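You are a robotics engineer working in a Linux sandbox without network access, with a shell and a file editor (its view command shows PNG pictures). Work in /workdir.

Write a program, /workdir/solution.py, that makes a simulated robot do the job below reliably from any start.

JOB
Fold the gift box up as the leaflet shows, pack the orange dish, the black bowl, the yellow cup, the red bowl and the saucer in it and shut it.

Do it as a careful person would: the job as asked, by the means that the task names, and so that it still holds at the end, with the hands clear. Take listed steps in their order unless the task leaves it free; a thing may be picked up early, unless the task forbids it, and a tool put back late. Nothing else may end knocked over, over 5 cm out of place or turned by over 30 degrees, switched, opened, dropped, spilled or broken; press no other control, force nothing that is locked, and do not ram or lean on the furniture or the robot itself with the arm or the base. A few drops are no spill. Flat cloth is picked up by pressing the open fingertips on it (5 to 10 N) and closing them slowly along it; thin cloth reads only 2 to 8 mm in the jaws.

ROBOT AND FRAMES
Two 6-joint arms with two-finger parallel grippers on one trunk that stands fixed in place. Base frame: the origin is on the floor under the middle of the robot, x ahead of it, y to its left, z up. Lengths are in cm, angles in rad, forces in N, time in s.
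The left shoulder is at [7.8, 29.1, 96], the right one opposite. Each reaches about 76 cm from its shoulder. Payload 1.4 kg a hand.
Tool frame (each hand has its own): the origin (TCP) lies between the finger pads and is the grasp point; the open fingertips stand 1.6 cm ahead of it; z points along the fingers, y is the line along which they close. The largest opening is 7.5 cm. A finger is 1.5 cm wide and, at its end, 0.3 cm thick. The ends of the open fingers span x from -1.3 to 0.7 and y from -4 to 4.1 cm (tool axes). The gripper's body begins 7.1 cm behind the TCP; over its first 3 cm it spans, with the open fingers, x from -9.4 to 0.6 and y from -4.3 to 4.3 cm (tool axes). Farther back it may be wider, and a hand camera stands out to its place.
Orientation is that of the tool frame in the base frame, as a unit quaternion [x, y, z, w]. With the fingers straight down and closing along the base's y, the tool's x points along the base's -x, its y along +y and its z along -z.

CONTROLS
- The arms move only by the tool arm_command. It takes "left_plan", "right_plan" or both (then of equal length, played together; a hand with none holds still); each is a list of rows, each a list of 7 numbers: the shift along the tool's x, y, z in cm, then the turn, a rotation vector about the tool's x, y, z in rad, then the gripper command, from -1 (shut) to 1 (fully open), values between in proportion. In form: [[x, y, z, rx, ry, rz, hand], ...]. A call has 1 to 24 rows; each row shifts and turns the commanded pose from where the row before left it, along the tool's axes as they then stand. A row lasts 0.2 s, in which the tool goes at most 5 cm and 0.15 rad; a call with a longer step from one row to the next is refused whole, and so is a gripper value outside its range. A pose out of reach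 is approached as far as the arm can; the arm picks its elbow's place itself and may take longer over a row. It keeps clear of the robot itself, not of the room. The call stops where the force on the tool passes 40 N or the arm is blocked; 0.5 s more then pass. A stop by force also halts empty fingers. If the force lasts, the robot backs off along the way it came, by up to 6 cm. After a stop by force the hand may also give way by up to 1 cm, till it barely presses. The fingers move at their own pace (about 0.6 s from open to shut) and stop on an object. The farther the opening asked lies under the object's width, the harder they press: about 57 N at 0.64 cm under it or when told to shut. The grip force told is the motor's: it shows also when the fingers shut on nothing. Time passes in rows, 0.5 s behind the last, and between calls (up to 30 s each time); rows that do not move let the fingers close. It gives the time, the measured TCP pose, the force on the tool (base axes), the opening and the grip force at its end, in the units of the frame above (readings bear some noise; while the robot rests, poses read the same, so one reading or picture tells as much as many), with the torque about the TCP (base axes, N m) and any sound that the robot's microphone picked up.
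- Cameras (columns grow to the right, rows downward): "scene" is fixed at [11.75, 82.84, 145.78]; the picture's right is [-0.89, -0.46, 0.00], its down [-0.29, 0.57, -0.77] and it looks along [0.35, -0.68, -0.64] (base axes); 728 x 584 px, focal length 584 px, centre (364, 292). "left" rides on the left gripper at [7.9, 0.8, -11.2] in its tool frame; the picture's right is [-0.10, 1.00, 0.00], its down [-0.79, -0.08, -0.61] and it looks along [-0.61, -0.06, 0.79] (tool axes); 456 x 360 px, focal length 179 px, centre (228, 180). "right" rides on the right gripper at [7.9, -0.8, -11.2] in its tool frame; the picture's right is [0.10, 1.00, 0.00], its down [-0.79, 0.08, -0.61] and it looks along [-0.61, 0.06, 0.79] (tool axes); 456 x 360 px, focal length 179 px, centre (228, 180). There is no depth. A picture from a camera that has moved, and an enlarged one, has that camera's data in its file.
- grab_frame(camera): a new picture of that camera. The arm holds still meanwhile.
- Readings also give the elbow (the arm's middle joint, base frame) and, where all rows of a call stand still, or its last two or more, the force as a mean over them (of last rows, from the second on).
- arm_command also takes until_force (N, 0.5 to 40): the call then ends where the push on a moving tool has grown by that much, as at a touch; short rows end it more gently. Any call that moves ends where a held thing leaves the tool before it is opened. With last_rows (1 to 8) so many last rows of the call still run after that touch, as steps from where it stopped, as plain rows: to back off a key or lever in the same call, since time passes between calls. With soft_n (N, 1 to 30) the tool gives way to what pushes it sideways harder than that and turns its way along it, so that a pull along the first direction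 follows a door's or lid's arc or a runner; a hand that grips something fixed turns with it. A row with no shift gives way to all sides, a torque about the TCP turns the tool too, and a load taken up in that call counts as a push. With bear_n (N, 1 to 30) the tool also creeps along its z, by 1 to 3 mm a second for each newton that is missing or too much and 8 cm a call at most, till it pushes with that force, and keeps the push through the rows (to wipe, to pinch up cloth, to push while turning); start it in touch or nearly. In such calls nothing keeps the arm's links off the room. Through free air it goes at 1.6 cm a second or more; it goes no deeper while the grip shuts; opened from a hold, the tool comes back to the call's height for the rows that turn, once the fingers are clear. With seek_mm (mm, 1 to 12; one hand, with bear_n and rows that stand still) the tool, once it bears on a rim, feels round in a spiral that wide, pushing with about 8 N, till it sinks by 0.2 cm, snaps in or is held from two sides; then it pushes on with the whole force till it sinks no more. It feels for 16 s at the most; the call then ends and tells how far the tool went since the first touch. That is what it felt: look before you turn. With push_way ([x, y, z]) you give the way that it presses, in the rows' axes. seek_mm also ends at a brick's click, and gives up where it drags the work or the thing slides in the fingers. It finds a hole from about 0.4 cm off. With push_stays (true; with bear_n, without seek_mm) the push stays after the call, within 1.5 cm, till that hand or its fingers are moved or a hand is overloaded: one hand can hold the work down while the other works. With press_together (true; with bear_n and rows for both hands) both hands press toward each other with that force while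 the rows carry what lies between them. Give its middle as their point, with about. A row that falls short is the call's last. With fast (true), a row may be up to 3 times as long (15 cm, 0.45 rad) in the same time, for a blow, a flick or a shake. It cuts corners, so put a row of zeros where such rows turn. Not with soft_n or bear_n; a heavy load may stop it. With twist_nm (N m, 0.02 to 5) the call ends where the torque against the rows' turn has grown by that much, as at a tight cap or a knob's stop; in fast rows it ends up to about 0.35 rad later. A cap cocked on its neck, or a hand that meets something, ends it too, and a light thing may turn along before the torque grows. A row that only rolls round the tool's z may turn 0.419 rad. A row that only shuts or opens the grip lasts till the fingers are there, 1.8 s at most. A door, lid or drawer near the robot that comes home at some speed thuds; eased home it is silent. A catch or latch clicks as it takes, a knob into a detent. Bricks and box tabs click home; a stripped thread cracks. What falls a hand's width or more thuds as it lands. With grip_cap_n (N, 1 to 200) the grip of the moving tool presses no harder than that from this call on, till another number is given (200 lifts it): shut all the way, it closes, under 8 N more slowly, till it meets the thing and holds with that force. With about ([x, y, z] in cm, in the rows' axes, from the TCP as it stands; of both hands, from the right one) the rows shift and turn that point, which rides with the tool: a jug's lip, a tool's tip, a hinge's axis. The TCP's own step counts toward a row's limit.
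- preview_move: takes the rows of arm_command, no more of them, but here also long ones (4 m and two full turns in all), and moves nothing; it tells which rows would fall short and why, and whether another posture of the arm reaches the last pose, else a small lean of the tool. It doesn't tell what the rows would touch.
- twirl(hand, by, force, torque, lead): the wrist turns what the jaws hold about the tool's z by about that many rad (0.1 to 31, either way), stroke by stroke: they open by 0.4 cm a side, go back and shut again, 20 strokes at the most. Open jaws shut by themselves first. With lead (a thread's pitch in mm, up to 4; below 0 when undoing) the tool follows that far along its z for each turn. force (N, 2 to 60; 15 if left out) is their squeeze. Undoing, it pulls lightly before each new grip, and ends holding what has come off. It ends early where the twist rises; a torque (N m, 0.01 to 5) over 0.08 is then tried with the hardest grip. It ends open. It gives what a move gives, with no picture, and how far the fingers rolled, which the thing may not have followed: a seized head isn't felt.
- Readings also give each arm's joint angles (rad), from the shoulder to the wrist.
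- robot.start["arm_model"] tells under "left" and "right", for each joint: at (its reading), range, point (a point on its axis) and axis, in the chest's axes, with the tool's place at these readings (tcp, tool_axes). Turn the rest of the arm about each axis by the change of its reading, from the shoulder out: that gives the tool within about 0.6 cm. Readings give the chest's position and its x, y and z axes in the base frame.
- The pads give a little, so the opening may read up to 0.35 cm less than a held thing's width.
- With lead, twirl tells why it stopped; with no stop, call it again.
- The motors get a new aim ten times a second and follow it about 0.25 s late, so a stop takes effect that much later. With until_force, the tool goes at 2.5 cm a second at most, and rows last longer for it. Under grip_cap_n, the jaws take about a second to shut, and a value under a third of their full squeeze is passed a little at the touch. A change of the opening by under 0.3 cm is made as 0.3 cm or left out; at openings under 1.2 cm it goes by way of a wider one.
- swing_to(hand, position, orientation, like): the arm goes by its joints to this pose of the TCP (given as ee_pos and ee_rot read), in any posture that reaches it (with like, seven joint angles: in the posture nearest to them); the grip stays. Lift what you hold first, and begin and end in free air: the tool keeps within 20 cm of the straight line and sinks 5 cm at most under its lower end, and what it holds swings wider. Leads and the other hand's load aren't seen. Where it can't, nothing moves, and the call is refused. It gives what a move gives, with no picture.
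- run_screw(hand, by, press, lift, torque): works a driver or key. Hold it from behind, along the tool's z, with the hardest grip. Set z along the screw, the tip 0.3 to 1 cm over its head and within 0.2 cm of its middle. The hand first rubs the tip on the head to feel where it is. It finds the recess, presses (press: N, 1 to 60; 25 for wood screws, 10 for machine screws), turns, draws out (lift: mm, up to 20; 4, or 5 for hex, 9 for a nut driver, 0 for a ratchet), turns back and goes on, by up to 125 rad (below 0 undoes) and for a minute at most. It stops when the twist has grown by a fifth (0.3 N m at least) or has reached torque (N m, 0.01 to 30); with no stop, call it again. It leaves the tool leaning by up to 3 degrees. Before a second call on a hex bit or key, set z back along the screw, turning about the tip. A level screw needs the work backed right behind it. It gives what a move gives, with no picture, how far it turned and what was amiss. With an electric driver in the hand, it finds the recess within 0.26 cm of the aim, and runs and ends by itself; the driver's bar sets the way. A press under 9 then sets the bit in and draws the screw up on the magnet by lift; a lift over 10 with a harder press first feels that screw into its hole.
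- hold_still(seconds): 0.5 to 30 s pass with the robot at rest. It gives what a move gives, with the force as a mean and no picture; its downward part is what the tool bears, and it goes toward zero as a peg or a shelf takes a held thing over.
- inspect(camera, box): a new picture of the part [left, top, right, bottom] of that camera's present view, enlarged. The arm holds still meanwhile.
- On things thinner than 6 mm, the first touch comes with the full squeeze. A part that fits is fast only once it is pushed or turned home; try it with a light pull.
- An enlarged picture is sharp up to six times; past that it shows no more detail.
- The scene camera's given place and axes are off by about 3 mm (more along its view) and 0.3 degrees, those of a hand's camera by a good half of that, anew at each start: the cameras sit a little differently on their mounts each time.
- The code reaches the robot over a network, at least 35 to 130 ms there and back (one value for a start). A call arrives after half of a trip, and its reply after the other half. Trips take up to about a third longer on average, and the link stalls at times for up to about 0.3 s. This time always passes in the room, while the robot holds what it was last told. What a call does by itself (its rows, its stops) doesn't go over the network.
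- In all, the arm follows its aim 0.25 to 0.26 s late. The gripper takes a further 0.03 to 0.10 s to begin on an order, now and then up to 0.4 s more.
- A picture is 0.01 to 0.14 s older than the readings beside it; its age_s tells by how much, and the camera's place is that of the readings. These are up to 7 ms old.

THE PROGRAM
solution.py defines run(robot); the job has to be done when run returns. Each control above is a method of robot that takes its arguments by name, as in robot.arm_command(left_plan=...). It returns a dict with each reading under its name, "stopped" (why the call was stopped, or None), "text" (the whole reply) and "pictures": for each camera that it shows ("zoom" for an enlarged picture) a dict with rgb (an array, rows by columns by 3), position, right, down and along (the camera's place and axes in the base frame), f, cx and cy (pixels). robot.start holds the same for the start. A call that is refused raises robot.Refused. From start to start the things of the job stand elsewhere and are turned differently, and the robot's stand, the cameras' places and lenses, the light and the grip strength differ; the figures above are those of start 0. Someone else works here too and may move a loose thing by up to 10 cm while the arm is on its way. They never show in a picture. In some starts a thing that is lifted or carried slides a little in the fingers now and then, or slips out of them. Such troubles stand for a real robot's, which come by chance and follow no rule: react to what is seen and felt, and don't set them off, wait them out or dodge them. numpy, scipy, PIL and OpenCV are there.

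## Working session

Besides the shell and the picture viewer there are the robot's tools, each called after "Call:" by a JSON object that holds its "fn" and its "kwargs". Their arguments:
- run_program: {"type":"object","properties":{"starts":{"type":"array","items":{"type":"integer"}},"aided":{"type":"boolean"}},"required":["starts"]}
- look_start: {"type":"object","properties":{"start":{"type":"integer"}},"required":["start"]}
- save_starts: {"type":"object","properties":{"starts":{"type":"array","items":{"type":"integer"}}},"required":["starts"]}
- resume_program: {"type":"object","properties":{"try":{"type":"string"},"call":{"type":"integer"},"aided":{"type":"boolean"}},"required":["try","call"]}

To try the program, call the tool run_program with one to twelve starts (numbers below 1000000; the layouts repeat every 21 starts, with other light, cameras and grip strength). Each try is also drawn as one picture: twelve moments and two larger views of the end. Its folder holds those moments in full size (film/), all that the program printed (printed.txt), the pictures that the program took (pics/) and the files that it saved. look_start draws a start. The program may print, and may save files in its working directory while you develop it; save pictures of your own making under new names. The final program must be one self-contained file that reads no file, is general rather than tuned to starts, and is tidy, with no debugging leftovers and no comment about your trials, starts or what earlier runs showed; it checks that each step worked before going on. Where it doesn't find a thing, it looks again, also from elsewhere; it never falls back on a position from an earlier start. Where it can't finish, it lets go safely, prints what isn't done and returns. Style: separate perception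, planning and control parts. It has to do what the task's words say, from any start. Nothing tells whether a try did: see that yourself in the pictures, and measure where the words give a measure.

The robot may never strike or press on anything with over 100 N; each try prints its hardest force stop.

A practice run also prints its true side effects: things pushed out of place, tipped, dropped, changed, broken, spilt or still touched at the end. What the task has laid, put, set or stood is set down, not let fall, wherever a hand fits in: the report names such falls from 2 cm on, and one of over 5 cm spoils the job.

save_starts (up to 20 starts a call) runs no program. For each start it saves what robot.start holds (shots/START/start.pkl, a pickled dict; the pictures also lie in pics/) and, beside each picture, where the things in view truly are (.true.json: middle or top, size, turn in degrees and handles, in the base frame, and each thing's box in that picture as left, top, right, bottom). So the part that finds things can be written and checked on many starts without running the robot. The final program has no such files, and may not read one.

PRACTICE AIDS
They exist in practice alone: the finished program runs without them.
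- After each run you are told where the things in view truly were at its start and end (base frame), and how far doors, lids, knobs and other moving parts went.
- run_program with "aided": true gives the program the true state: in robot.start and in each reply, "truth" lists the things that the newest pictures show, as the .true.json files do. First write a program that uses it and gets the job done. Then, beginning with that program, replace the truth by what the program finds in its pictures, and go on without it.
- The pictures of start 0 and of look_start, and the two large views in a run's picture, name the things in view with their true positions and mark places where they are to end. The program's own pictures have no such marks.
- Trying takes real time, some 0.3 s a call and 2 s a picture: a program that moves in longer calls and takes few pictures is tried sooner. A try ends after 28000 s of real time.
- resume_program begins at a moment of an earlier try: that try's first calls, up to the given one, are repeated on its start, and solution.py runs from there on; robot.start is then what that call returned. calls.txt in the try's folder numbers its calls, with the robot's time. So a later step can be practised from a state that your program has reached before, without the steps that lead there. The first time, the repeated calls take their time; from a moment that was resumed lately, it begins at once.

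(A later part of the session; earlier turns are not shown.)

```bash
cd /workdir; for s in 10 1 12; do echo "=== $s"; cut -c1-200 runs/062_start$s/log.txt; done
```

```text
=== 10
begin 40,-16,5(e0.2)  ['orange dish', 'black bowl', 'yellow cup', 'red bowl', 'saucer']
0 Prise fs r(0.0,1.0,0.0,0.7) 36s 40,-16,4(e0.1) fs 19±2/20  
14 Bend fs r(0.0,1.0,0.0) 50s 40,-16,4(e0.2) fs 63/63  
22 Prise iw r(1.5,1.0,0.2,0.7) 34s 39,-16,5(e0.2) iw 8±3/15  
38 Prise ns r(0.0,-1.0,0.0,0.7) 28s 39,-17,4(e0.2) ns 22±2/19  
51 Carry fs r(0.0,1.0,0.0) 16s 38,-9,-0(e0.2) fs 62/63  
59 Bend ns r(0.0,-1.0,0.0) 25s 38,-8,0(e0.5) ns 64/64  
69 Flatten ns l(0.0,1.0,0.3,0.5) 31s 38,-9,1(e0.2) ns 77/79  
80 Flatten ns l(5.8,1.0,0.2,0.5) 20s 38,-8,1(e0.3) ns 79/82  
88 Flatten fs r(0.0,1.0,0.0,0.5) 30s 35,-9,0(e0.2) fs 69/69  nofit[100]
101 Carry ns l(0.0,1.0,0.0) 23s 37,-8,1(e0.1) ns 80/82  
111 Flatten fs l(-5.8,-1.0,0.0,0.6) 22s 37,-8,1(e0.2) fs 79/83  
119 Swing nfe r(0.7,1.0,1.4) 43s 37,-8,1(e0.2) nfe 90/86  
138 Swing ffe r(-0.7,1.0,-1.2) 32s 37,-8,1(e0.2) ffe 93/86  
   160 STOP stopped in row 16 (right hand): the force on the tool passed its limit at 40 N (the readings are from after the stop); t
  ! flatten the near side: stopped in row 16 (right hand): the force on the tool passed its limit at 40 N (the readings are from after the stop); the commanded pose is now the measured one
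151 Flatten ns r(0.0,-1.0,-0.3,0.5) 26s 39,-7,2(e0.5) ns 78/82 ffe 93/85  
162 Flatten fs r(5.8,1.0,0.0,0.5) 25s 37,-8,0(e0.3) fs 83/83  
172 Swing nbe r(-0.7,-1.0,-1.6) 37s 36,-8,0(e0.2) nbe 84/85  
189 Carry ns r(0.0,-1.0,0.0) 14s 41,-7,-4(e0.5) ns 48/47  
199 Carry fs r(5.8,1.0,0.0) 16s 38,-8,-2(e0.3) fs 86±3/83  
209 Bend ns r(-5.8,-1.0,0.0) 22s 38,-8,-1(e0.3) ns 62/64  
218 Flatten ns l(0.0,1.0,0.5,0.5) 30s 41,-8,1(e0.3) ns 61/64  nofit[228]
229 Carry ns r(-5.8,-1.0,0.0) 23s 38,-8,1(e0.3) ns 63/64  
239 Flatten ns r(0.0,-1.0,-0.2,0.5) 22s 41,-8,-0(e0.7) ns 65/64  
249 Carry ns l(5.8,1.0,0.0) 24s 38,-7,0(e0.3) ns 62/64  
260 Flatten ns r(0.0,-1.0,-0.5,0.5) 30s 42,-8,-2(e0.9) ns 68/64  
271 Carry fs r(0.0,1.0,0.2) 17s 38,-8,-1(e0.3) fs 81/83  
280 Flatten ns l(0.0,1.0,0.5,0.6) 31s 42,-8,1(e0.3) ns 61/64  nofit[291]
292 Carry ns l(0.0,1.0,0.2) 16s 38,-7,1(e0.2) ns 61/64  
   305 STOP stopped in row 16 (left hand): the force on the tool passed its limit at 40 N (the readings are from after the stop); th
  ! flatten the near side: stopped in row 16 (left hand): the force on the tool passed its limit at 40 N (the readings are from after the stop); the commanded pose is now the measured one
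300 Flatten ns l(0.0,1.0,0.3,0.5) 13s 40,-7,2(e0.3) ns 63/64  
307 Carry ns r(0.0,-1.0,-0.2) 22s 37,-8,-3(e0.3) ns 49/46  
317 Flatten ns r(0.0,-1.0,-0.2,0.5) 0s 37,-8,-3(e0.3) ns 49/46  
 3114, in run
    main(JOB)
    ~~~~^^^^^
  File "solution.py", line 3105, in main
    def main(job): job.work()
                   ~~~~~~~~^^
  File "solution.py", line 3000, in work
    self.carry_out(task)
    ~~~~~~~~~~~~~~^^^^^^
  File "solution.py", line 3091, in carry_out
    try: _carry_out(self,task)
         ~~~~~~~~~~^^^^^^^^^^^
  File "solution.py", line 2977, in carry_out
    raise Failed(f"no attempt to {task} has worked")
sol.Failed: no attempt to flatten the near side has worked

end 317 t756 wall 737
=== 1
begin 47,8,-1(e0.3)  ['orange dish', 'black bowl', 'yellow cup', 'red bowl', 'saucer']
0 Prise ns r(-5.8,-1.0,-0.5,0.7) 28s 47,8,-2(e0.0) ns 1/0  
10 Prise ns l(0.0,1.0,0.5,0.7) 24s 46,8,-2(e0.2) ns 0/0  
23 Prise ns l(-5.8,1.0,0.5,0.7) 18s 46,8,-3(e0.3) ns 1/0  
33 Prise ns l(5.8,1.0,0.2,0.6) 26s 45,8,-3(e0.2) ns 15/15  
45 Bend ns l(5.8,1.0,0.0) 52s 47,8,-2(e0.1) ns 60/61  
55 Prise iw r(1.5,1.0,0.3,0.7) 30s 46,7,-3(e0.2) iw -2±3/3  
67 Prise iw r(0.0,1.0,0.3,0.7) 30s 46,7,-3(e0.3) iw 7±3/15  
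   89 STOP stopped in row 5 (left hand): the arm was blocked (hand on something outside); the commanded pose is now the measured on
  ! prise the inner wall: stopped in row 5 (left hand): the arm was blocked (hand on something outside); the commanded pose is now the measured one
81 Prise iw l(1.5,1.0,0.5,0.7) 50s 46,6,-3(e0.1) iw 6±6/14  
105 Prise iw r(-1.5,1.0,0.3,0.7) 30s 46,6,-3(e0.2) iw 13±3/22  
118 Park od r(0.0,0.0) 26s 46,6,-3(e0.2) iw 13±3/22  at [ -0.7 -50.1   0. ] want [ -0.2 -49.9] true [ -0.2 -49.8   0.9] tilt 0 
134 Carry ns l(0.0,1.0,0.0) 24s 37,-8,0(e0.2) iw 14±3/22 ns 62/63  
145 Prise fs r(0.0,1.0,0.0,0.7) 33s 37,-8,0(e0.1) iw 14±3/22 fs 14/14  
159 Bend fs r(0.0,1.0,0.0) 22s 36,-8,1(e0.3) iw 14±3/22 fs 18±2/11  
167 Bend fs r(5.8,1.0,0.0) 20s 35,-8,0(e0.4) iw 14±3/22 fs 62/63  
175 Carry ns r(0.0,-1.0,0.0) 15s 38,-8,0(e0.2) iw 14±3/22 ns 61/63  
183 Flatten fs r(0.0,1.0,0.0,0.5) 23s 36,-8,-1(e0.2) iw 14±3/22 fs 75/77  
192 Flatten fs l(-5.8,-1.0,0.0,0.6) 31s 35,-8,-1(e0.2) fs 80/83  
202 Carry fs r(0.0,1.0,0.0) 21s 37,-8,1(e0.1) iw 14±3/22 fs 82/83  
213 Flatten ns l(0.0,1.0,0.3,0.5) 32s 38,-8,1(e0.2) ns 76/79  
225 Flatten ns l(5.8,1.0,0.2,0.5) 23s 37,-8,2(e0.2) ns 78/82  
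235 Flatten ns r(0.0,-1.0,-0.3,0.5) 28s 37,-8,1(e0.2) iw 14±3/22 ns 78/82  
244 Swing nfe r(0.7,1.0,1.6) 42s 37,-8,0(e0.2) iw 14±3/22 nfe 85/86  
261 Swing ffe r(-0.7,1.0,-1.2) 32s 37,-8,1(e0.2) ffe 92/86  
276 Flatten fs r(0.0,1.0,0.0,0.6) 33s 33,-8,-0(e0.2) iw 15±3/22 fs 82/83  
287 Carry fs r(5.8,1.0,0.0) 16s 38,-8,0(e0.3) fs 91/83  
295 Swing nbe r(-0.7,-1.0,-1.6) 43s 37,-8,0(e0.1) nbe 87/84  nofit[303]
   322 STOP stopped in row 4 (left hand): the force on the tool passed its limit at 40 N (the readings are from after the stop); the
  ! flatten the near side: stopped in row 4 (left hand): the force on the tool passed its limit at 40 N (the readings are from after the stop); the commanded pose is now the measured one
315 Flatten ns l(0.0,1.0,0.5,0.5) 21s 37,-8,0(e0.4) ns 75/78  
   331 STOP stopped in row 17 (right hand): the force on the tool passed its limit at 40 N (the readings are from after the stop); t
  ! flatten the near side: stopped in row 17 (right hand): the force on the tool passed its limit at 40 N (the readings are from after the stop); the commanded pose is now the measured one
324 Flatten ns r(0.0,-1.0,-0.2,0.5) 23s 39,-8,1(e0.2) ns 79/82  
333 Carry ns r(-5.8,-1.0,0.0) 16s 37,-8,-9(e0.2) ns 79/82  
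342 Carry ns l(5.8,1.0,0.0) 25s 37,-8,-0(e0.0) ns 79/82  nofit[346]
353 Carry ns l(0.0,1.0,0.2) 17s 37,-8,-11(e0.8) ns 75/82  
361 Flatten ns r(0.0,-1.0,-0.5,0.5) 30s 39,-9,-10(e0.2) ns 81/82  
370 Carry ns r(0.0,-1.0,-0.2) 16s 37,-8,-2(e0.1) ns 80/82  
379 Swing fbe r(0.7,-1.0,1.6) 37s 37,-8,-1(e0.1) fbe 81/85  
394 Raise iw r(1.5,1.0,0.3) 38s 37,-8,-2(e0.2) fw 43/43 wt 7±4/1 iw 23±4/27  
409 Break iw r(1.5,1.0,0.2) 31s 37,-9,-1(e0.2) fw 41/43 wt 43±5/41 iw 19±6/22  
421 Tuck iw r(0.0,1.0,0.0) 45s 37,-9,-1(e0.2) fw 50/51 wt 57±5/45 iw 50±6/63  
439 Tuck iw r(-1.5,1.0,0.0) 37s 37,-9,-1(e0.1) fw 51/52 wt 56±5/45 iw 51±6/63  
455 Tuck iw r(1.5,1.0,0.0) 38s 37,-9,-1(e0.1) fw 51/52 wt 56±5/45 iw 51±6/63  
471 Tuck iw r(0.0,1.0,-0.2) 36s 38,-9,0(e0.3) fw 89/90 wt 76±3/72 iw 103±3/106  nofit[486]
   493 TXT heard: click, click
486 Seat iw r(0.0,-1.0,0.0) 23s 37,-9,-1(e0.1) fw 89/89 wt 90/88 iw 90/91 ns 80/89 fs 82/89  nofit[490, 495]
496 Prise nw l(1.4,1.0,0.0,0.7) 31s 37,-9,-1(e0.3) ns 80/89 nw 8±3/5 fs 82/89  
507 Prise nw l(3.2,1.0,0.0,0.7) 25s 37,-9,-1(e0.3) ns 80/89 nw 11±3/8 fs 82/89  
519 Prise nw l(-0.4,1.0,0.0,0.7) 35s 37,-9,-1(e0.2) ns 80/89 nw 21/19  
536 Bend nw l(-0.4,1.0,0.0) 22s 37,-9,-1(e0.1) ns 80/89 nw 62/64  
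544 Flatten nw l(-0.4,1.0,0.3,0.5) 34s 38,-9,-1(e0.4) ns 80/89 nw 88/93  nofit[546]
558 Flatten nw r(-0.4,-1.0,-0.5,0.5) 30s 37,-9,-2(e0.2) ns 80/89 nw 96/100  
569 Prise Fw l(-1.4,-1.0,0.0,0.7) 33s 37,-9,-2(e0.1) ns 80/89 Fw 0/0  nofit[582]
584 Prise Fw l(-1.4,1.0,0.0,0.7) 23s 38,-9,-3(e0.1) Fw -2±3/0  
597 Prise Fw l(-3.2,1.0,0.0,0.7) 16s 38,-9,-4(e0.1) Fw -2/0  
610 Prise Fw l(0.4,1.0,0.0,0.7) 20s 38,-9,-3(e0.2) Fw -2±2/0  
620 Prise Fw l(-3.2,-1.0,0.0,0.7) 25s 38,-9,-3(e0.2) Fw -0±3/0  
632 Prise Fw l(0.4,-1.0,0.0,0.7) 26s 38,-9,-3(e0.2) ns 80/89 Fw -0/0  
646 Prise Fw l(0.4,-1.0,-0.2,0.7) 25s 38,-9,-4(e0.2) Fw 1±3/0  
660 Prise Fw l(-1.4,-1.0,-0.2,0.7) 22s 38,-9,-3(e0.1) Fw 2±3/0  
671 Prise Fw l(-3.2,-1.0,-0.2,0.7) 0s 38,-9,-3(e0.1) Fw 2±3/0  
ine 3114, in run
    main(JOB)
    ~~~~^^^^^
  File "solution.py", line 3105, in main
    def main(job): job.work()
                   ~~~~~~~~^^
  File "solution.py", line 3000, in work
    self.carry_out(task)
    ~~~~~~~~~~~~~~^^^^^^
  File "solution.py", line 3091, in carry_out
    try: _carry_out(self,task)
         ~~~~~~~~~~^^^^^^^^^^^
  File "solution.py", line 2977, in carry_out
    raise Failed(f"no attempt to {task} has worked")
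sol.Failed: no attempt to prise the far wing has worked

end 671 t1550 wall 1479
=== 12
begin 29,-5,-2(e0.1)  ['black bowl', 'yellow cup', 'saucer']
4 Prise fs r(0.0,1.0,0.0,0.7) 32s 29,-5,-2(e0.1) fs 20±2/20  
17 Bend fs r(0.0,1.0,0.0) 43s 28,-5,-2(e0.1) fs 63/64  
27 Carry fs r(0.0,1.0,0.0) 15s 38,-8,10(e0.2) fs 63/64  
36 Prise iw r(1.5,1.0,0.2,0.7) 32s 38,-9,11(e0.3) iw 8±3/13  
49 Prise ns r(-5.8,-1.0,0.0,0.7) 32s 37,-9,11(e0.4) ns 17±3/19  
61 Bend ns r(0.0,-1.0,0.0) 21s 38,-9,11(e0.3) ns 62/63  
71 Flatten ns l(0.0,1.0,0.3,0.6) 32s 38,-8,12(e0.5) ns 77/80  
83 Flatten ns l(5.8,1.0,0.2,0.5) 20s 38,-8,12(e0.5) ns 80/83  
91 Flatten fs l(-5.8,-1.0,0.0,0.6) 24s 37,-8,12(e0.3) fs 79/82  
101 Swing nfe r(0.7,1.0,1.6) 31s 37,-9,12(e0.2) nfe 82/85  
115 Swing ffe r(-0.7,1.0,-1.2) 32s 38,-8,12(e0.2) ffe 92/85  
129 Flatten fs r(0.0,1.0,0.0,0.5) 30s 34,-9,11(e0.4) fs 82/82  
140 Carry ns l(0.0,1.0,0.0) 23s 36,-8,11(e0.6) ns 80/83  
151 Carry ns r(0.0,-1.0,0.0) 23s 35,-5,8(e0.5) ns 80/83  
162 Swing nbe r(-0.7,-1.0,-1.4) 35s 35,-5,8(e0.4) nbe 85/85  
178 Carry fs r(5.8,1.0,0.0) 15s 38,-8,10(e0.6) fs 81/82  
187 Carry ns r(-5.8,-1.0,0.0) 15s 34,-5,8(e0.5) ns 80/83  
197 Carry ns l(5.8,1.0,0.0) 23s 36,-8,10(e0.5) ns 81/83  
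208 Carry fs r(0.0,1.0,0.2) 23s 35,-5,13(e0.6) fs 81/82  
219 Carry fs r(0.0,1.0,-0.2) 13s 38,-8,10(e0.7) fs 81/82  
228 Carry ns l(0.0,1.0,0.2) 20s 34,-4,10(e0.6) ns 81/83  
237 Carry fs r(5.8,1.0,-0.2) 22s 38,-8,9(e0.7) fs 80/82  
248 Carry ns r(0.0,-1.0,-0.2) 17s 35,-4,9(e0.7) ns 81/83  
259 Carry ns r(-5.8,-1.0,0.2) 14s 37,-8,11(e0.7) ns 80/83  
269 Carry ns r(0.0,-1.0,0.2) 14s 34,-5,8(e0.7) ns 80/83  
279 Carry ns l(5.8,1.0,-0.2) 0s 34,-5,8(e0.7) ns 80/83  
ne 3114, in run
    main(JOB)
    ~~~~^^^^^
  File "solution.py", line 3105, in main
    def main(job): job.work()
                   ~~~~~~~~^^
  File "solution.py", line 3000, in work
    self.carry_out(task)
    ~~~~~~~~~~~~~~^^^^^^
  File "solution.py", line 3091, in carry_out
    try: _carry_out(self,task)
         ~~~~~~~~~~^^^^^^^^^^^
  File "solution.py", line 2977, in carry_out
    raise Failed(f"no attempt to {task} has worked")
sol.Failed: no attempt to carry the near side has worked

end 279 t608 wall 597
```

```bash
cd /workdir && cat > dev/d.sh <<'E'
#!/bin/bash
# usage: d.sh run start from to
cd /workdir; awk -v a=$3 -v b=$4 '{n=$1+0; if($1=="##") n=$2+0; if(n>0||$1=="##") on=(n>=a&&n<=b); if(on) print}' runs/$(printf %03d $1)_start$2/detail.txt | sed -E 's/ +/ /g; s/\[ /[/g; s/\.( |\])/\1/g' | cut -c1-${W:-170}
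E
chmod +x dev/d.sh; dev/d.sh 62 1 0 44 | grep -v look; dev/d.sh 62 1 496 535 | grep -v look;  dev/d.sh 62 1 569 609 | grep -v look
```

```text
## 0 Prise ns r(-5.8,-1.0,-0.5,0.7) None
 5 r at [-7.9 -5.7 0.5] goal [-7.7 -5.8 0.6] drot [0 0 0] F [5 2 -24] o 6.46 0.0
 6 r at [-8.5 -5.9 0.5] goal [-8.3 -5.8 0.5] drot [-1 0 0] F [4 0 -19] o 4.96 6.0
 7 r at [-8.7 -5.9 0.5] goal [-8.6 -5.8 0.5] drot [-0 0 -0] F [3 -0 -18] o 4.9 14.9
 8 r at [-8.3 -5.8 0.5] goal [-8.4 -5.8 0.7] drot [0 -0 -1] F [2 -1 -13] o 4.53 0.0
 9 r at [-8.9 -5.6 4.7] goal [-8.5 -5.8 4.6] drot [1 1 0] F [1 0 -2] o 6.19 0.1
0 Prise ns r(-5.8,-1.0,-0.5,0.7) 28s 47,8,-2(e0.0) ns 1/0 
## 10 Prise ns l(0.0,1.0,0.5,0.7) None
 16 l at [-7.8 0 0.6] goal [-7.7 0 0.6] drot [-0 0 0] F [5 -2 -25] o 6.5 0.0
 17 STOP stopped in row 7 (left hand): the held thing left the tool; the commanded pose is now the measured one
 18 l at [-8.4 -0.1 0.6] goal [-8.3 -0 0.6] drot [-0 0 -0] F [4 0 -19] o 4.83 0.1
 19 l at [-8.5 -0 0.6] goal [-8.6 -0 0.7] drot [-0 0 0] F [3 0 -19] o 4.65 6.1
 20 l at [-8.6 0 0.6] goal [-8.9 -0 0.7] drot [-0 -0 0] F [3 1 -16] o 4.26 0.0
 21 l at [-8.7 0 0.5] goal [-9.2 -0 0.8] drot [0 -1 0] F [2 1 -14] o 3.98 0.6
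 22 l at [-9.4 0.3 4.7] goal [-9.2 -0 4.7] drot [1 0 -0] F [0 -1 -1] o 5.59 0.0
10 Prise ns l(0.0,1.0,0.5,0.7) 24s 46,8,-2(e0.2) ns 0/0 
## 23 Prise ns l(-5.8,1.0,0.5,0.7) None
 28 l at [-7.7 -5.9 0.6] goal [-7.7 -5.8 0.6] drot [0 0 -0] F [5 -2 -26] o 6.46 0.0
 29 l at [-8.3 -5.7 0.6] goal [-8.3 -5.8 0.6] drot [0 0 0] F [4 -0 -19] o 4.9 3.8
 30 l at [-8.5 -5.7 0.5] goal [-8.6 -5.8 0.6] drot [0 -0 0] F [3 -0 -19] o 4.84 11.8
 31 l at [-8.5 -5.7 0.5] goal [-8.4 -5.8 0.7] drot [0 1 1] F [2 -0 -16] o 4.53 0.1
 32 l at [-8.7 -6.1 5 ] goal [-8.5 -5.8 4.7] drot [-1 0 0] F [1 0 -2] o 6.18 0.2
23 Prise ns l(-5.8,1.0,0.5,0.7) 18s 46,8,-3(e0.3) ns 1/0 
## 33 Prise ns l(5.8,1.0,0.2,0.6) None
 38 l at [-7.7 5.9 0.4] goal [-7.7 5.8 0.4] drot [-1 0 1] F [2 0 -16] o 6.45 0.0
 39 l at [-8.7 6 0.3] goal [-8.3 5.8 0.4] drot [1 1 1] F [4 -0 -21] o 5.03 6.0
 40 l at [-8.9 6 0.3] goal [-8.6 5.8 0.5] drot [0 1 0] F [4 -0 -21] o 4.81 12.3
 41 l at [-9.1 6.1 0.4] goal [-8.5 5.8 0.6] drot [0 1 0] F [2 -0 -14] o 4.79 10.3
 42 l at [-9.1 6.2 0.4] goal [-8.4 5.8 0.7] drot [0 1 1] F [3 -1 -7] o 4.74 8.0
 44 l at [-8.7 6 4.4] goal [-8.5 5.8 4.6] drot [-0 0 1] F [1 -0 4] o 6.13 0.1
33 Prise ns l(5.8,1.0,0.2,0.6) 26s 45,8,-3(e0.2) ns 15/15 
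## 496 Prise nw l(1.4,1.0,0.0,0.7) None
 501 l at [-7.2 23.6 0.4] goal [-7.2 23.4 0.3] drot [0 0 0] F [1 -1 -14] o 5.56 0.1
 502 l at [-8.2 23.6 0.3] goal [-7.8 23.4 0.4] drot [1 0 0] F [4 0 -20] o 4.19 9.2
 503 l at [-8.4 23.6 0.3] goal [-8.1 23.4 0.4] drot [0 0 0] F [4 -0 -18] o 3.94 11.8
 504 l at [-8.5 23.6 0.4] goal [-8.1 23.4 0.6] drot [0 1 0] F [2 -0 -15] o 3.9 10.1
 505 l at [-8.3 23.5 0.3] goal [-7.9 23.4 0.7] drot [0 0 0] F [2 -1 -8] o 3.64 0.0
 506 l at [-8.3 23.2 5 ] goal [-8.1 23.4 4.6] drot [-1 -0 0] F [1 0 1] o 5.35 0.0
496 Prise nw l(1.4,1.0,0.0,0.7) 31s 37,-9,-1(e0.3) ns 80/89 nw 8±3/5 fs 82/89 
## 507 Prise nw l(3.2,1.0,0.0,0.7) None
 513 l at [-7.2 25.4 0.4] goal [-7.3 25.2 0.3] drot [-0 0 0] F [1 -1 -14] o 5.64 0.1
 514 l at [-8 25.4 0.4] goal [-7.8 25.2 0.4] drot [0 0 0] F [4 -0 -19] o 4.19 6.0
 515 l at [-8.2 25.4 0.4] goal [-8.1 25.2 0.5] drot [-0 0 0] F [3 -0 -17] o 3.89 10.2
 516 l at [-8.2 25.4 0.4] goal [-8 25.2 0.6] drot [-0 1 0] F [2 -0 -15] o 3.89 10.9
 517 l at [-8.1 25.1 0.3] goal [-7.9 25.2 0.7] drot [-1 1 1] F [-0 0 -12] o 3.63 0.1
 518 l at [-8.3 25.3 5.1] goal [-8.1 25.2 4.6] drot [-0 0 0] F [1 -0 -0] o 5.33 0.1
507 Prise nw l(3.2,1.0,0.0,0.7) 25s 37,-9,-1(e0.3) ns 80/89 nw 11±3/8 fs 82/89 
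## 519 Prise nw l(-0.4,1.0,0.0,0.7) None
 525 l at [-7.1 21.7 0.4] goal [-7.2 21.6 0.3] drot [0 0 0] F [2 -0 -17] o 5.61 0.2
 526 l at [-7.8 21.7 0.4] goal [-7.8 21.6 0.4] drot [1 0 0] F [4 0 -22] o 4.09 7.0
 527 l at [-8 21.7 0.4] goal [-8.1 21.6 0.5] drot [-0 0 0] F [3 -0 -18] o 3.92 14.9
 528 l at [-8 21.6 0.4] goal [-8 21.6 0.7] drot [0 0 -0] F [1 1 -20] o 3.92 15.1
 529 l at [-7.9 21.6 0.5] goal [-7.9 21.6 0.7] drot [0 0 -0] F [-2 1 -15] o 3.85 11.9
 531 STOP stopped in row 3 (left hand): the held thing left the tool; the commanded pose is now the measured one
 532 l at [-8.1 20.8 5.2] goal [-8 21.6 4.6] drot [-2 -0 0] F [1 1 -3] o 5.34 0.0
519 Prise nw l(-0.4,1.0,0.0,0.7) 35s 37,-9,-1(e0.2) ns 80/89 nw 21/19 
## 569 Prise Fw l(-1.4,-1.0,0.0,0.7) None
 576 l at [8 23 0.3] goal [7.2 23.4 0.3] drot [-1 -0 0] F [-3 2 -26] o 5.67 0.1
 577 l at [8.5 22.7 0.3] goal [7.8 23.4 0.3] drot [-2 0 1] F [-4 1 -26] o 4.04 0.1
 578 l at [8.6 22.7 0.3] goal [8.1 23.4 0.3] drot [-2 0 1] F [-3 1 -25] o 3.93 9.5
 579 l at [8.4 22.8 0.3] goal [8.1 23.4 0.5] drot [-2 1 0] F [-1 1 -19] o 3.67 0.1
 580 l at [8.7 23.4 4 ] goal [8.1 23.4 4.4] drot [-1 -1 -0] F [-2 -0 4] o 5.35 0.0
 582 NOFIT scene sh0.70/99/5 37,-9,-2(e0.2) ns 80 nw 96/100 fs 83/89 fbe 82/84
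569 Prise Fw l(-1.4,-1.0,0.0,0.7) 33s 37,-9,-2(e0.1) ns 80/89 Fw 0/0 nofit[582]
## 584 Prise Fw l(-1.4,1.0,0.0,0.7) None
 591 l at [7.9 23.2 0.2] goal [7.3 23.4 0.3] drot [-0 -0 -0] F [-3 -1 -24] o 5.65 0.1
 592 l at [8.1 23.2 0.2] goal [7.8 23.4 0.2] drot [-1 0 -0] F [-4 -1 -25] o 3.99 0.1
 593 l at [8.2 23.2 0.2] goal [8.1 23.4 0.2] drot [-1 1 -0] F [-4 -1 -26] o 3.83 6.9
 594 l at [8.5 23.2 0.2] goal [8.5 23.4 0.3] drot [-1 1 -0] F [-3 -1 -26] o 3.58 8.1
 595 l at [8.7 23.2 0.2] goal [8.8 23.4 0.3] drot [-0 1 -0] F [-3 -1 -24] o 3.1 1.4
 596 l at [9.2 23.5 4.2] goal [8.8 23.4 4.3] drot [-0 -1 0] F [-1 0 3] o 4.72 0.1
584 Prise Fw l(-1.4,1.0,0.0,0.7) 23s 38,-9,-3(e0.1) Fw -2±3/0 
## 597 Prise Fw l(-3.2,1.0,0.0,0.7) None
 603 l at [7.5 25.2 0.3] goal [7.2 25.2 0.3] drot [-0 0 -0] F [-3 -1 -22] o 5.58 0.1
 604 l at [8 25.1 0.1] goal [7.8 25.2 0.3] drot [-1 1 -0] F [-4 -1 -25] o 4.02 0.1
 605 l at [8.2 25.1 0.2] goal [8.1 25.2 0.3] drot [-0 0 -1] F [-3 -0 -22] o 3.67 3.1
 606 l at [8.3 25.1 0.2] goal [8.5 25.2 0.3] drot [-1 1 -1] F [-3 -1 -24] o 3.38 0.3
 607 l at [8.4 25.1 0.2] goal [8.8 25.2 0.3] drot [-1 2 -0] F [-3 -1 -25] o 3.09 0.5
 608 l at [8.6 25.1 4.2] goal [8.8 25.2 4.3] drot [-1 -1 -0] F [-1 2 6] o 4.71 0.1
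597 Prise Fw l(-3.2,1.0,0.0,0.7) 16s 38,-9,-4(e0.1) Fw -2/0 
```

```bash
cd /workdir; ls; wc -l src/*.py dev/*; cat src/a_head.py src/b_models.py
```

```text
__pycache__
dev
pics
runs
shots
solution.py
src
src_bak1
start0
tmp
    84 src/a_head.py
   359 src/b_models.py
   435 src/c_see.py
   136 src/c_see2.py
   799 src/d_plan.py
   405 src/d_plan2.py
   223 src/e_control.py
   561 src/f_job.py
    19 dev/base0.py
     3 dev/d.sh
   114 dev/dbg.py
   119 dev/dbg_old.py
    87 dev/exp.py
    49 dev/kin.py
    19 dev/lib.py
     7 dev/mk.sh
    40 dev/off.py
    12 dev/pics.py
    22 dev/util.py
    17 dev/v.sh
  3510 total
"""Fold a mailer box from its flat blank, pack five dishes in it and shut it.

Parts: models (arm, hand, box), perception, planning, control and the job itself.
Lengths are in cm, forces in N and angles in rad unless a name or a comment says degrees.
"""
import itertools
import math
from collections import Counter

import cv2
import numpy as np
from scipy.ndimage import uniform_filter
from scipy.spatial import ConvexHull, cKDTree
from scipy.spatial.transform import Rotation

TABLE = 74.0
UP = np.array([0.0, 0.0, 1.0])
HANDS = {"left": 1.0, "right": -1.0}
OTHER = {"left": "right", "right": "left"}
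DEG = math.pi / 180
SQUARE = math.pi / 2


class Failed(Exception):
    """The job can't be finished."""


class Setback(Exception):
    """A step has gone wrong and has to be planned anew."""


class Changed(Setback):
    """Things aren't as the plan took them to be."""


def vec(*values):
    return np.array(values, float)


def unit(v):
    v = np.asarray(v, float)
    return v / np.linalg.norm(v)


def turn(rotvec):
    """Rotation matrix of a rotation vector."""
    return cv2.Rodrigues(np.asarray(rotvec, float))[0]


def rotvec_of(matrix):
    return Rotation.from_matrix(matrix).as_rotvec()


def rx(a):
    return turn((a, 0, 0))


def ry(a):
    return turn((0, a, 0))


def rz(a):
    return turn((0, 0, a))


def axes(z, x):
    """Orientation with the given z axis and its x axis as near to x as can be."""
    z = unit(z)
    x = unit(np.asarray(x, float) - np.dot(x, z) * z)
    return np.stack([x, np.cross(z, x), z], 1)


def dot(a, b):
    return (a * b).sum(-1)


def steps(first, last, step):
    """Evenly spaced values after first, up to last, at most a step apart."""
    return np.linspace(first, last, math.ceil(abs(last - first) / step + 1e-6) + 1)[1:]


def wrap(a):
    return (a + math.pi) % (2 * math.pi) - math.pi


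# ======================================================================================
# Models: the arm and the hand
# ======================================================================================

JOINT_LOW = vec(-2.583, -1.536, 0.39, -1.536, 0.035, -2.059)
JOINT_HIGH = vec(3.019, 2.059, 3.054, 1.536, 3.107, 2.059)
JOINT_STIFFNESS = vec(80, 80, 80, 10, 10, 10)               # N m / rad
JOINT_SLACK = vec(4.0, 17.0, 6.0, 11.0, 8.5, 5.0) / 1000    # lag that friction causes
UPPER_ARM = 26.4
FOREARM = math.hypot(24.5, 6.0)
FOREARM_KINK = math.atan2(6.0, 24.5)
WRIST_LINK = 7.4
WRIST_TO_TCP = vec(4.4, 0, 16.63)
FULL_OPENING = 7.5
TIP = vec(0.15, 0, 1.6)                                     # between the fingertips, tool frame
CAMERA_PLACE = vec(7.9, 0, -11.2)
CLEAR_SIGHT = vec(-0.38, 0, 0.92)                           # from the camera, past the fingertips


def arm_base(hand):
    return vec(6, 30 * HANDS[hand], 96)


def arm_plane(heading):
    """The outward and the sideways direction of an arm."""
    cos, sin = np.cos(heading), np.sin(heading)
    return np.stack([cos, sin, 0 * cos], -1), np.stack([-sin, cos, 0 * cos], -1)


def arm_chain(hand, q):
    """TCP, tool orientation, and the shoulder, elbow and two wrist points, of one or many postures."""
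    s = HANDS[hand]
    out, side = arm_plane(-s * q[..., 0])

    def ahead(pitch):
        return np.cos(pitch)[..., None] * out - np.sin(pitch)[..., None] * UP

    forearm = q[..., 1] + q[..., 2] - SQUARE
    hand_pitch = forearm + q[..., 3]
    shoulder = arm_base(hand) + 2 * out
    elbow = shoulder + UPPER_ARM * ahead(q[..., 1] - SQUARE)
    pitch = elbow + FOREARM * ahead(forearm - FOREARM_KINK)
    wrist = pitch + WRIST_LINK * ahead(hand_pitch)
    yaw, roll = s * (q[..., 4:5] - SQUARE), -s * q[..., 5:6]
    z = np.cos(yaw) * ahead(hand_pitch) + np.sin(yaw) * side
    y = (np.cos(roll) * (np.cos(yaw) * side - np.sin(yaw) * ahead(hand_pitch))
         + np.sin(roll) * ahead(hand_pitch - SQUARE))
    rot = np.stack([np.cross(y, z), y, z], -1)
    return wrist + rot @ WRIST_TO_TCP, rot, (shoulder, elbow, pitch, wrist)


def forward(hand, q):
    return arm_chain(hand, q)[:2]


def inverse(hand, tcp, rot):
    """Joint angles for one or many tool poses; NaN beyond the arm's length."""
    s = HANDS[hand]
    d = tcp - rot @ WRIST_TO_TCP - arm_base(hand)
    heading = np.arctan2(d[..., 1], d[..., 0])
    out, side = arm_plane(heading)
    y, z = rot[..., 1], rot[..., 2]
    pitch = wrap(np.arctan2(-z[..., 2], dot(z, out)) - SQUARE) + SQUARE
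    yaw = np.arcsin(np.clip(dot(z, side), -1, 1))
    cos, sin = np.cos(pitch), np.sin(pitch)
    roll = np.arctan2(dot(y, out) * sin + y[..., 2] * cos,
                      dot(y, side) * np.cos(yaw) + (y[..., 2] * sin - dot(y, out) * cos) * np.sin(yaw))
    far, up = dot(d, out) - 2 - WRIST_LINK * cos, d[..., 2] + WRIST_LINK * sin
    c = (far ** 2 + up ** 2 - UPPER_ARM ** 2 - FOREARM ** 2) / (2 * UPPER_ARM * FOREARM)
    bend = np.arccos(np.where(np.abs(c) <= 1, c, np.nan))
    q2 = np.arctan2(far, up) - np.arctan2(FOREARM * np.sin(bend), UPPER_ARM + FOREARM * c)
    q3 = bend + FOREARM_KINK
    return np.stack([-s * heading, q2, q3, pitch - (q2 + q3 - SQUARE), SQUARE + s * yaw, -s * roll], -1)


def joint_margin(q):
    """Distance of the nearest joint from its limit; negative when the pose is out of reach."""
    return np.nan_to_num(np.minimum(q - JOINT_LOW, JOINT_HIGH - q).min(-1), nan=-1.0)


def jacobian(hand, q, point):
    """Velocity of a point riding on the tool (cm) and the tool's spin, per joint (6 x 6)."""
    s = HANDS[hand]
    _, rot, (shoulder, elbow, pitch, wrist) = arm_chain(hand, q)
    side = arm_plane(-s * q[..., 0])[1]
    across = np.cross(wrist - pitch, side) / WRIST_LINK
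    spin = np.stack([0 * side - s * UP, side, side, side, s * across, -s * rot[..., 2]], -2)
    at = np.stack([0 * side + arm_base(hand), shoulder, elbow, pitch, wrist, wrist], -2)
    return np.concatenate([np.cross(spin, point[..., None, :] - at), spin], -1).swapaxes(-1, -2)


def give(hand, q, point, force, moment):
    """How far the soft joints have to be commanded beyond q to exert a load (moment in N cm)."""
    load = np.concatenate([force, moment], -1)
    return dot(jacobian(hand, q, point).swapaxes(-1, -2), load[..., None, :]) / 100 / JOINT_STIFFNESS


def corners(xs, ys, zs):
    return np.array([(x, y, z) for x in xs for y in ys for z in zs], float)


def hand_hulls(opening):
    """The hand as convex point sets in its tool frame: two fingers of four parts, body and camera."""
    sections = [(1.6, -0.4, 0.25), (-1.0, -3.0, 1.0), (-3.4, -5.6, 2.1), (-5.0, -9.6, 2.6),
                (-7.1, -9.6, 2.2)]              # along a finger: z, least x, thickness
    hulls = []
    for side in (-1, 1):
        rings = [corners((x, 0.7), (side * opening / 2, side * (opening / 2 + t)), (z,))
                 for z, x, t in sections]
        hulls += [np.vstack(pair) for pair in zip(rings, rings[1:])]
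    hulls.append(corners((-9.4, 0.7), (-4.4, 4.4), (-7.1, -10.1)))
    hulls.append(np.array([(3.0 * math.cos(a) - 4.4, 3.0 * math.sin(a), z)
                           for a in np.arange(8) * math.pi / 4 for z in (-10, -20)]))
    hulls.append(corners((-1.5, 7.0), (-1.5, 1.5), (-12.2, -13.8)))
    hulls.append(corners((6.6, 10.0), (-2.2, 2.2), (-10.3, -13.8)))
    return hulls


def lowest_tip(tcp, rot, opening):
    return tcp[2] + (np.vstack(hand_hulls(opening)[:8:4]) @ rot[2]).min()


def wrist_motor(hand, q, pitch, wrist):
    """The far end of the motor that stands out from the wrist."""
    return wrist + np.cross(wrist - pitch, arm_plane(-HANDS[hand] * q[..., 0])[1])


def link_hulls(hand, q):
    """Upper arm, forearm, wrist and its motor as convex point sets in the base frame."""
    joints = arm_chain(hand, q)[2]
    joints += (wrist_motor(hand, q, *joints[2:]),)
    ball = np.vstack([np.eye(3), -np.eye(3), corners((-1, 1), (-1, 1), (-1, 1)) * 0.6])
    return [np.vstack([a + ball * radius, b + ball * radius])
            for a, b, radius in zip(joints, joints[1:], (6.5, 6.5, 4.5, 3.4))]


HAND_BALLS = np.array([(0, 0, 0.3, 1.3), (-1.8, 0, -2.6, 2.6), (-2, 2, -7.6, 3.4), (-2, -2, -7.6, 3.4),
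                       (-7, 2, -7.6, 3.4), (-7, -2, -7.6, 3.4), (-4.4, 0, -12, 3.4), (-4.4, 0, -17, 3.8),
                       (3, 0, -13, 1.9), (8.3, 0, -12, 2.8)])


def arm_balls(hand, q, opening=0.0):
    """Centres and radii of balls that stand for the arm in one or many postures."""
    tcp, rot, (shoulder, elbow, pitch, wrist) = arm_chain(hand, q)
    spread = vec(0, opening / 2, 0, 0)
    balls = np.vstack([HAND_BALLS[:2] - spread, HAND_BALLS[:2] + spread, HAND_BALLS[2:]])
    motor = wrist_motor(hand, q, pitch, wrist)
    centres = [tcp + rot @ ball[:3] for ball in balls] + [motor, (motor + wrist) / 2, wrist, pitch]
    centres += [pitch + k / 4 * (elbow - pitch) for k in (1, 2, 3, 4)]
    centres += [elbow + k / 3 * (shoulder - elbow) for k in (1, 2)]
    return np.stack(centres, -2), np.concatenate([balls[:, 3], [3, 3.2, 4.2, 4.5, 5, 5.5, 6, 6.5, 6.5, 6.5]])


# ======================================================================================
# Models: the box
# ======================================================================================
# Box frame: origin on the table under the middle of the floor, y toward the lid, z up.
# "Near" panels lie at negative x, "far" ones at positive x.  A crease reads 0 when flat.

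CARD = 0.3
CREASE_STRENGTH = 1.2           # N cm for each cm of a crease that yields
CREASE_YIELD = 13 * DEG         # a crease keeps nothing of a fold up to this angle
CREASE_KEEPS = 0.655            # and about this share of what goes beyond it


class Panel:
    def __init__(self, name, parent, hinge, outward, outline):
        self.name, self.parent = name, parent
        self.hinge = vec(*hinge, 0)
        self.outward = vec(*outward, 0)
        self.axis = np.cross(self.outward, UP)
        self.outline = np.array(outline, float)
        self.length = float(((self.outline - hinge) @ outward).max())
        self.strength = CREASE_STRENGTH * np.ptp((self.outline - hinge) @ self.axis[:2])


def mirrored(half):
    return half + [(-x, y) for x, y in half[::-1]]


def blank_panels():
    """The panels of the blank as it lies flat, parents first."""
    panels = [
        Panel("floor", None, (0, 0), (0, 1), mirrored([(8.15, -8.67), (8.15, 8.66)])),
        Panel("front wall", "floor", (0, -8.67), (0, -1), mirrored([(8.33, -8.67), (8.33, -13.77)])),
        Panel("wall top", "front wall", (0, -13.77), (0, -1), mirrored([(7.9, -13.77), (7.9, -14.45)])),
        Panel("inner wall", "wall top", (0, -14.45), (0, -1),
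              mirrored([(7.9, -14.45), (7.6, -19.33), (6.25, -19.33), (6.1, -19.65), (2.9, -19.65),
                        (2.75, -19.33)])),
        Panel("back wall", "floor", (0, 8.66), (0, 1), mirrored([(8.17, 8.66), (8.17, 13.74)])),
        Panel("lid", "back wall", (0, 13.74), (0, 1), mirrored([(7.7, 13.74), (7.7, 30.05)])),
        Panel("flap", "lid", (0, 30.05), (0, 1), mirrored([(7.25, 30.05), (6.05, 34.3)])),
    ]
    for side, s in (("near", -1), ("far", 1)):
        for name, parent, hinge, outward, outline in (
                ("side", "floor", (8.15, 0), (1, 0),
                 [(8.15, -8.32), (13.27, -8.32), (13.27, 8.32), (8.15, 8.32)]),
                ("front ear", side + " side", (10.8, -8.32), (0, -1),
                 [(8.48, -8.32), (13.07, -8.32), (13.07, -12.35), (12.1, -14.3), (8.48, -14.3)]),
                ("back ear", side + " side", (10.8, 8.32), (0, 1),
                 [(8.48, 8.32), (13.07, 8.32), (13.07, 12.2), (12.1, 14.1), (8.48, 14.1)]),
                ("wing", "lid", (7.7, 22), (1, 0),
                 [(7.7, 29.38), (12.0, 27.75), (12.0, 19.1), (11.1, 17.3), (10.3, 16.05),
                  (9.44, 15.1), (8.6, 14.6), (7.7, 14.44)])):
            panels.append(Panel(f"{side} {name}", parent, (s * hinge[0], hinge[1]),
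                                (s * outward[0], outward[1]), [(s * x, y) for x, y in outline]))
    return {p.name: p for p in panels}


PANELS = blank_panels()
NAMES = list(PANELS)
SLOTS = [[(s * x, y) for x, y in ((2.67, -7.8), (6.34, -7.8), (6.34, -8.25), (2.67, -8.25))]
         for s in (-1, 1)]


def creases_of(name):
    return ["wall top", "inner wall"] if name == "inner wall" else [name]


def kept_angle(name, peak):
    """The angle that a panel springs back to from its farthest fold."""
    return CREASE_KEEPS * max(0.0, peak - CREASE_YIELD * len(creases_of(name)))


def peak_for(name, angle):
    return angle / CREASE_KEEPS + CREASE_YIELD * len(creases_of(name))


def crease_moment(name, angle, rest):
    """What it takes to hold a panel at an angle, when it lay at rest at another."""
    return PANELS[name].strength * min(1.0, (angle - rest) / (peak_for(name, rest) - rest))


class Box:
    """Where the box stands, how far each crease is folded, whether the tabs are home and what lies where in it."""

    def __init__(self, x, y, yaw, angles=None, locked=False, contents=()):
        self.x, self.y, self.yaw = x, y, yaw
        self.angles = dict(angles or dict.fromkeys(NAMES[1:], 0.0))
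        self.locked, self.contents = locked, dict(contents)

    @property
    def place(self):
        return vec(self.x, self.y, self.yaw)

    def copy(self, **changes):
        box = self.placed(*self.place)
        box.angles.update(changes)
        return box

    def fold(self, name):
        """A panel's angle; the inner wall's is taken over both creases at the top of the front wall."""
        return sum(self.angles[crease] for crease in creases_of(name))

    def folded(self, name, angle):
        return self.copy(**dict.fromkeys(creases_of(name), angle / len(creases_of(name))))

    def placed(self, x, y, yaw):
        return Box(x, y, yaw, self.angles, self.locked, self.contents)

    @property
    def rot(self):
        return rz(self.yaw)

    def point(self, local):
        return vec(self.x, self.y, TABLE) + self.rot @ np.asarray(local, float)

    def local(self, point):
        return (np.asarray(point, float) - vec(self.x, self.y, TABLE)) @ self.rot

    def frames(self):
        """Per panel (R, t), taking points of the flat blank's middle plane to the base frame."""
        frames = {"floor": (self.rot, vec(self.x, self.y, TABLE + CARD / 2))}
        for name in NAMES[1:]:
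            panel = PANELS[name]
            rot, shift = frames[panel.parent]
            own = turn(panel.axis * self.angles[name])
            frames[name] = (rot @ own, shift + rot @ (panel.hinge - own @ panel.hinge))
        return frames

    def hinge(self, name):
        """A crease's middle, its axis, and the outward and upward ways of its panel at angle 0."""
        panel = PANELS[name]
        rot, shift = self.frames()[panel.parent]
        return rot @ panel.hinge + shift, rot @ panel.axis, rot @ panel.outward, rot[:, 2]


def inside(outline, points):
    """Which of the 2-d points lie in the polygon."""
    a, b = outline[None], np.roll(outline, -1, 0)[None]
    x, y = points[:, :1], points[:, 1:2]
    spans = (a[..., 1] > y) != (b[..., 1] > y)
    cross = a[..., 0] + (y - a[..., 1]) * (b[..., 0] - a[..., 0]) / (b[..., 1] - a[..., 1] + 1e-12)
    return (spans & (x < cross)).sum(1) % 2 == 1


def card_samples(spacing=1.1):
    """Points all over the flat blank, with the index of the panel that each lies on."""
    rows = []
    for k, panel in enumerate(PANELS.values()):
        low, high = panel.outline.min(0), panel.outline.max(0)
        grid = np.array(list(itertools.product(np.arange(low[0] + 0.6, high[0], spacing),
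                                               np.arange(low[1] + 0.6, high[1], spacing))))
        rim = [a + (b - a) * part for a, b in zip(panel.outline, np.roll(panel.outline, -1, 0))
               for part in steps(0, 1, 0.7 / np.linalg.norm(b - a))]
        rows += [(k, x, y, 0) for x, y in (*grid[inside(panel.outline, grid)], *rim)]
    rows = np.array(rows)
    return rows[:, 0].astype(int), rows[:, 1:]


CARD_PANEL, CARD_POINT = card_samples()


def card_points(box):
    frames = box.frames()
    rots, shifts = (np.array([frames[name][k] for name in NAMES]) for k in (0, 1))
    return np.einsum("nij,nj->ni", rots[CARD_PANEL], CARD_POINT) + shifts[CARD_PANEL]


# ======================================================================================
# Models: the dishes and the leaflet
# ======================================================================================

class Dish:
    """A round dish.  Its colour is log(R / G), log(B / G) and the log of its brightness over the table's."""

    def __init__(self, name, diameter, height, foot, colour, spread):
        self.name, self.radius, self.height = name, diameter / 2, height
        self.colour, self.spread = vec(*colour), vec(*spread)
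        self.flare = math.atan2((diameter - foot) / 2, height)
        circle = arm_plane(np.arange(20) * math.pi / 10)[0]
        self.points = np.vstack([circle * self.radius + height * UP, circle * foot / 2,
                                 circle * (0.3 * diameter + 0.2 * foot) + height / 2 * UP])


DISHES = {dish.name: dish for dish in (
    Dish("orange dish", 5.0, 1.9, 3.2, (0.57, -0.5, -0.2), (0.14, 0.14, 0.35)),
    Dish("black bowl", 4.4, 2.0, 2.4, (0.08, -0.08, -0.95), (0.07, 0.07, 0.4)),
    Dish("yellow cup", 4.0, 2.2, 3.5, (0.29, -0.87, -0.35), (0.1, 0.25, 0.45)),
    Dish("red bowl", 4.8, 2.0, 2.8, (0.84, -0.18, -0.45), (0.2, 0.09, 0.35)),
    Dish("saucer", 5.4, 1.6, 4.0, (0.08, -0.14, 0.46), (0.05, 0.05, 0.22)))}


class Leaflet:
    """A board that leans back on a stand."""

    WIDTH, HEIGHT, LEAN, DEPTH = 42.6, 30.0, 30 * DEG, 17.0

    def __init__(self, x, y, yaw):
        self.foot, self.rot = vec(x, y, TABLE), rz(yaw) @ ry(self.LEAN)
        sides = (-self.WIDTH / 2, self.WIDTH / 2)
        self.hull = self.foot + np.vstack([corners((0,), sides, (0, self.HEIGHT)) @ self.rot.T,
                                           corners((self.DEPTH,), sides, (0,)) @ rz(yaw).T])

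    def distance(self, points):
        local = (points - self.foot) @ self.rot
        return np.linalg.norm(local - np.clip(local, (0, -self.WIDTH / 2, 0), (self.DEPTH, self.WIDTH / 2, self.HEIGHT)),
                              axis=-1)
```

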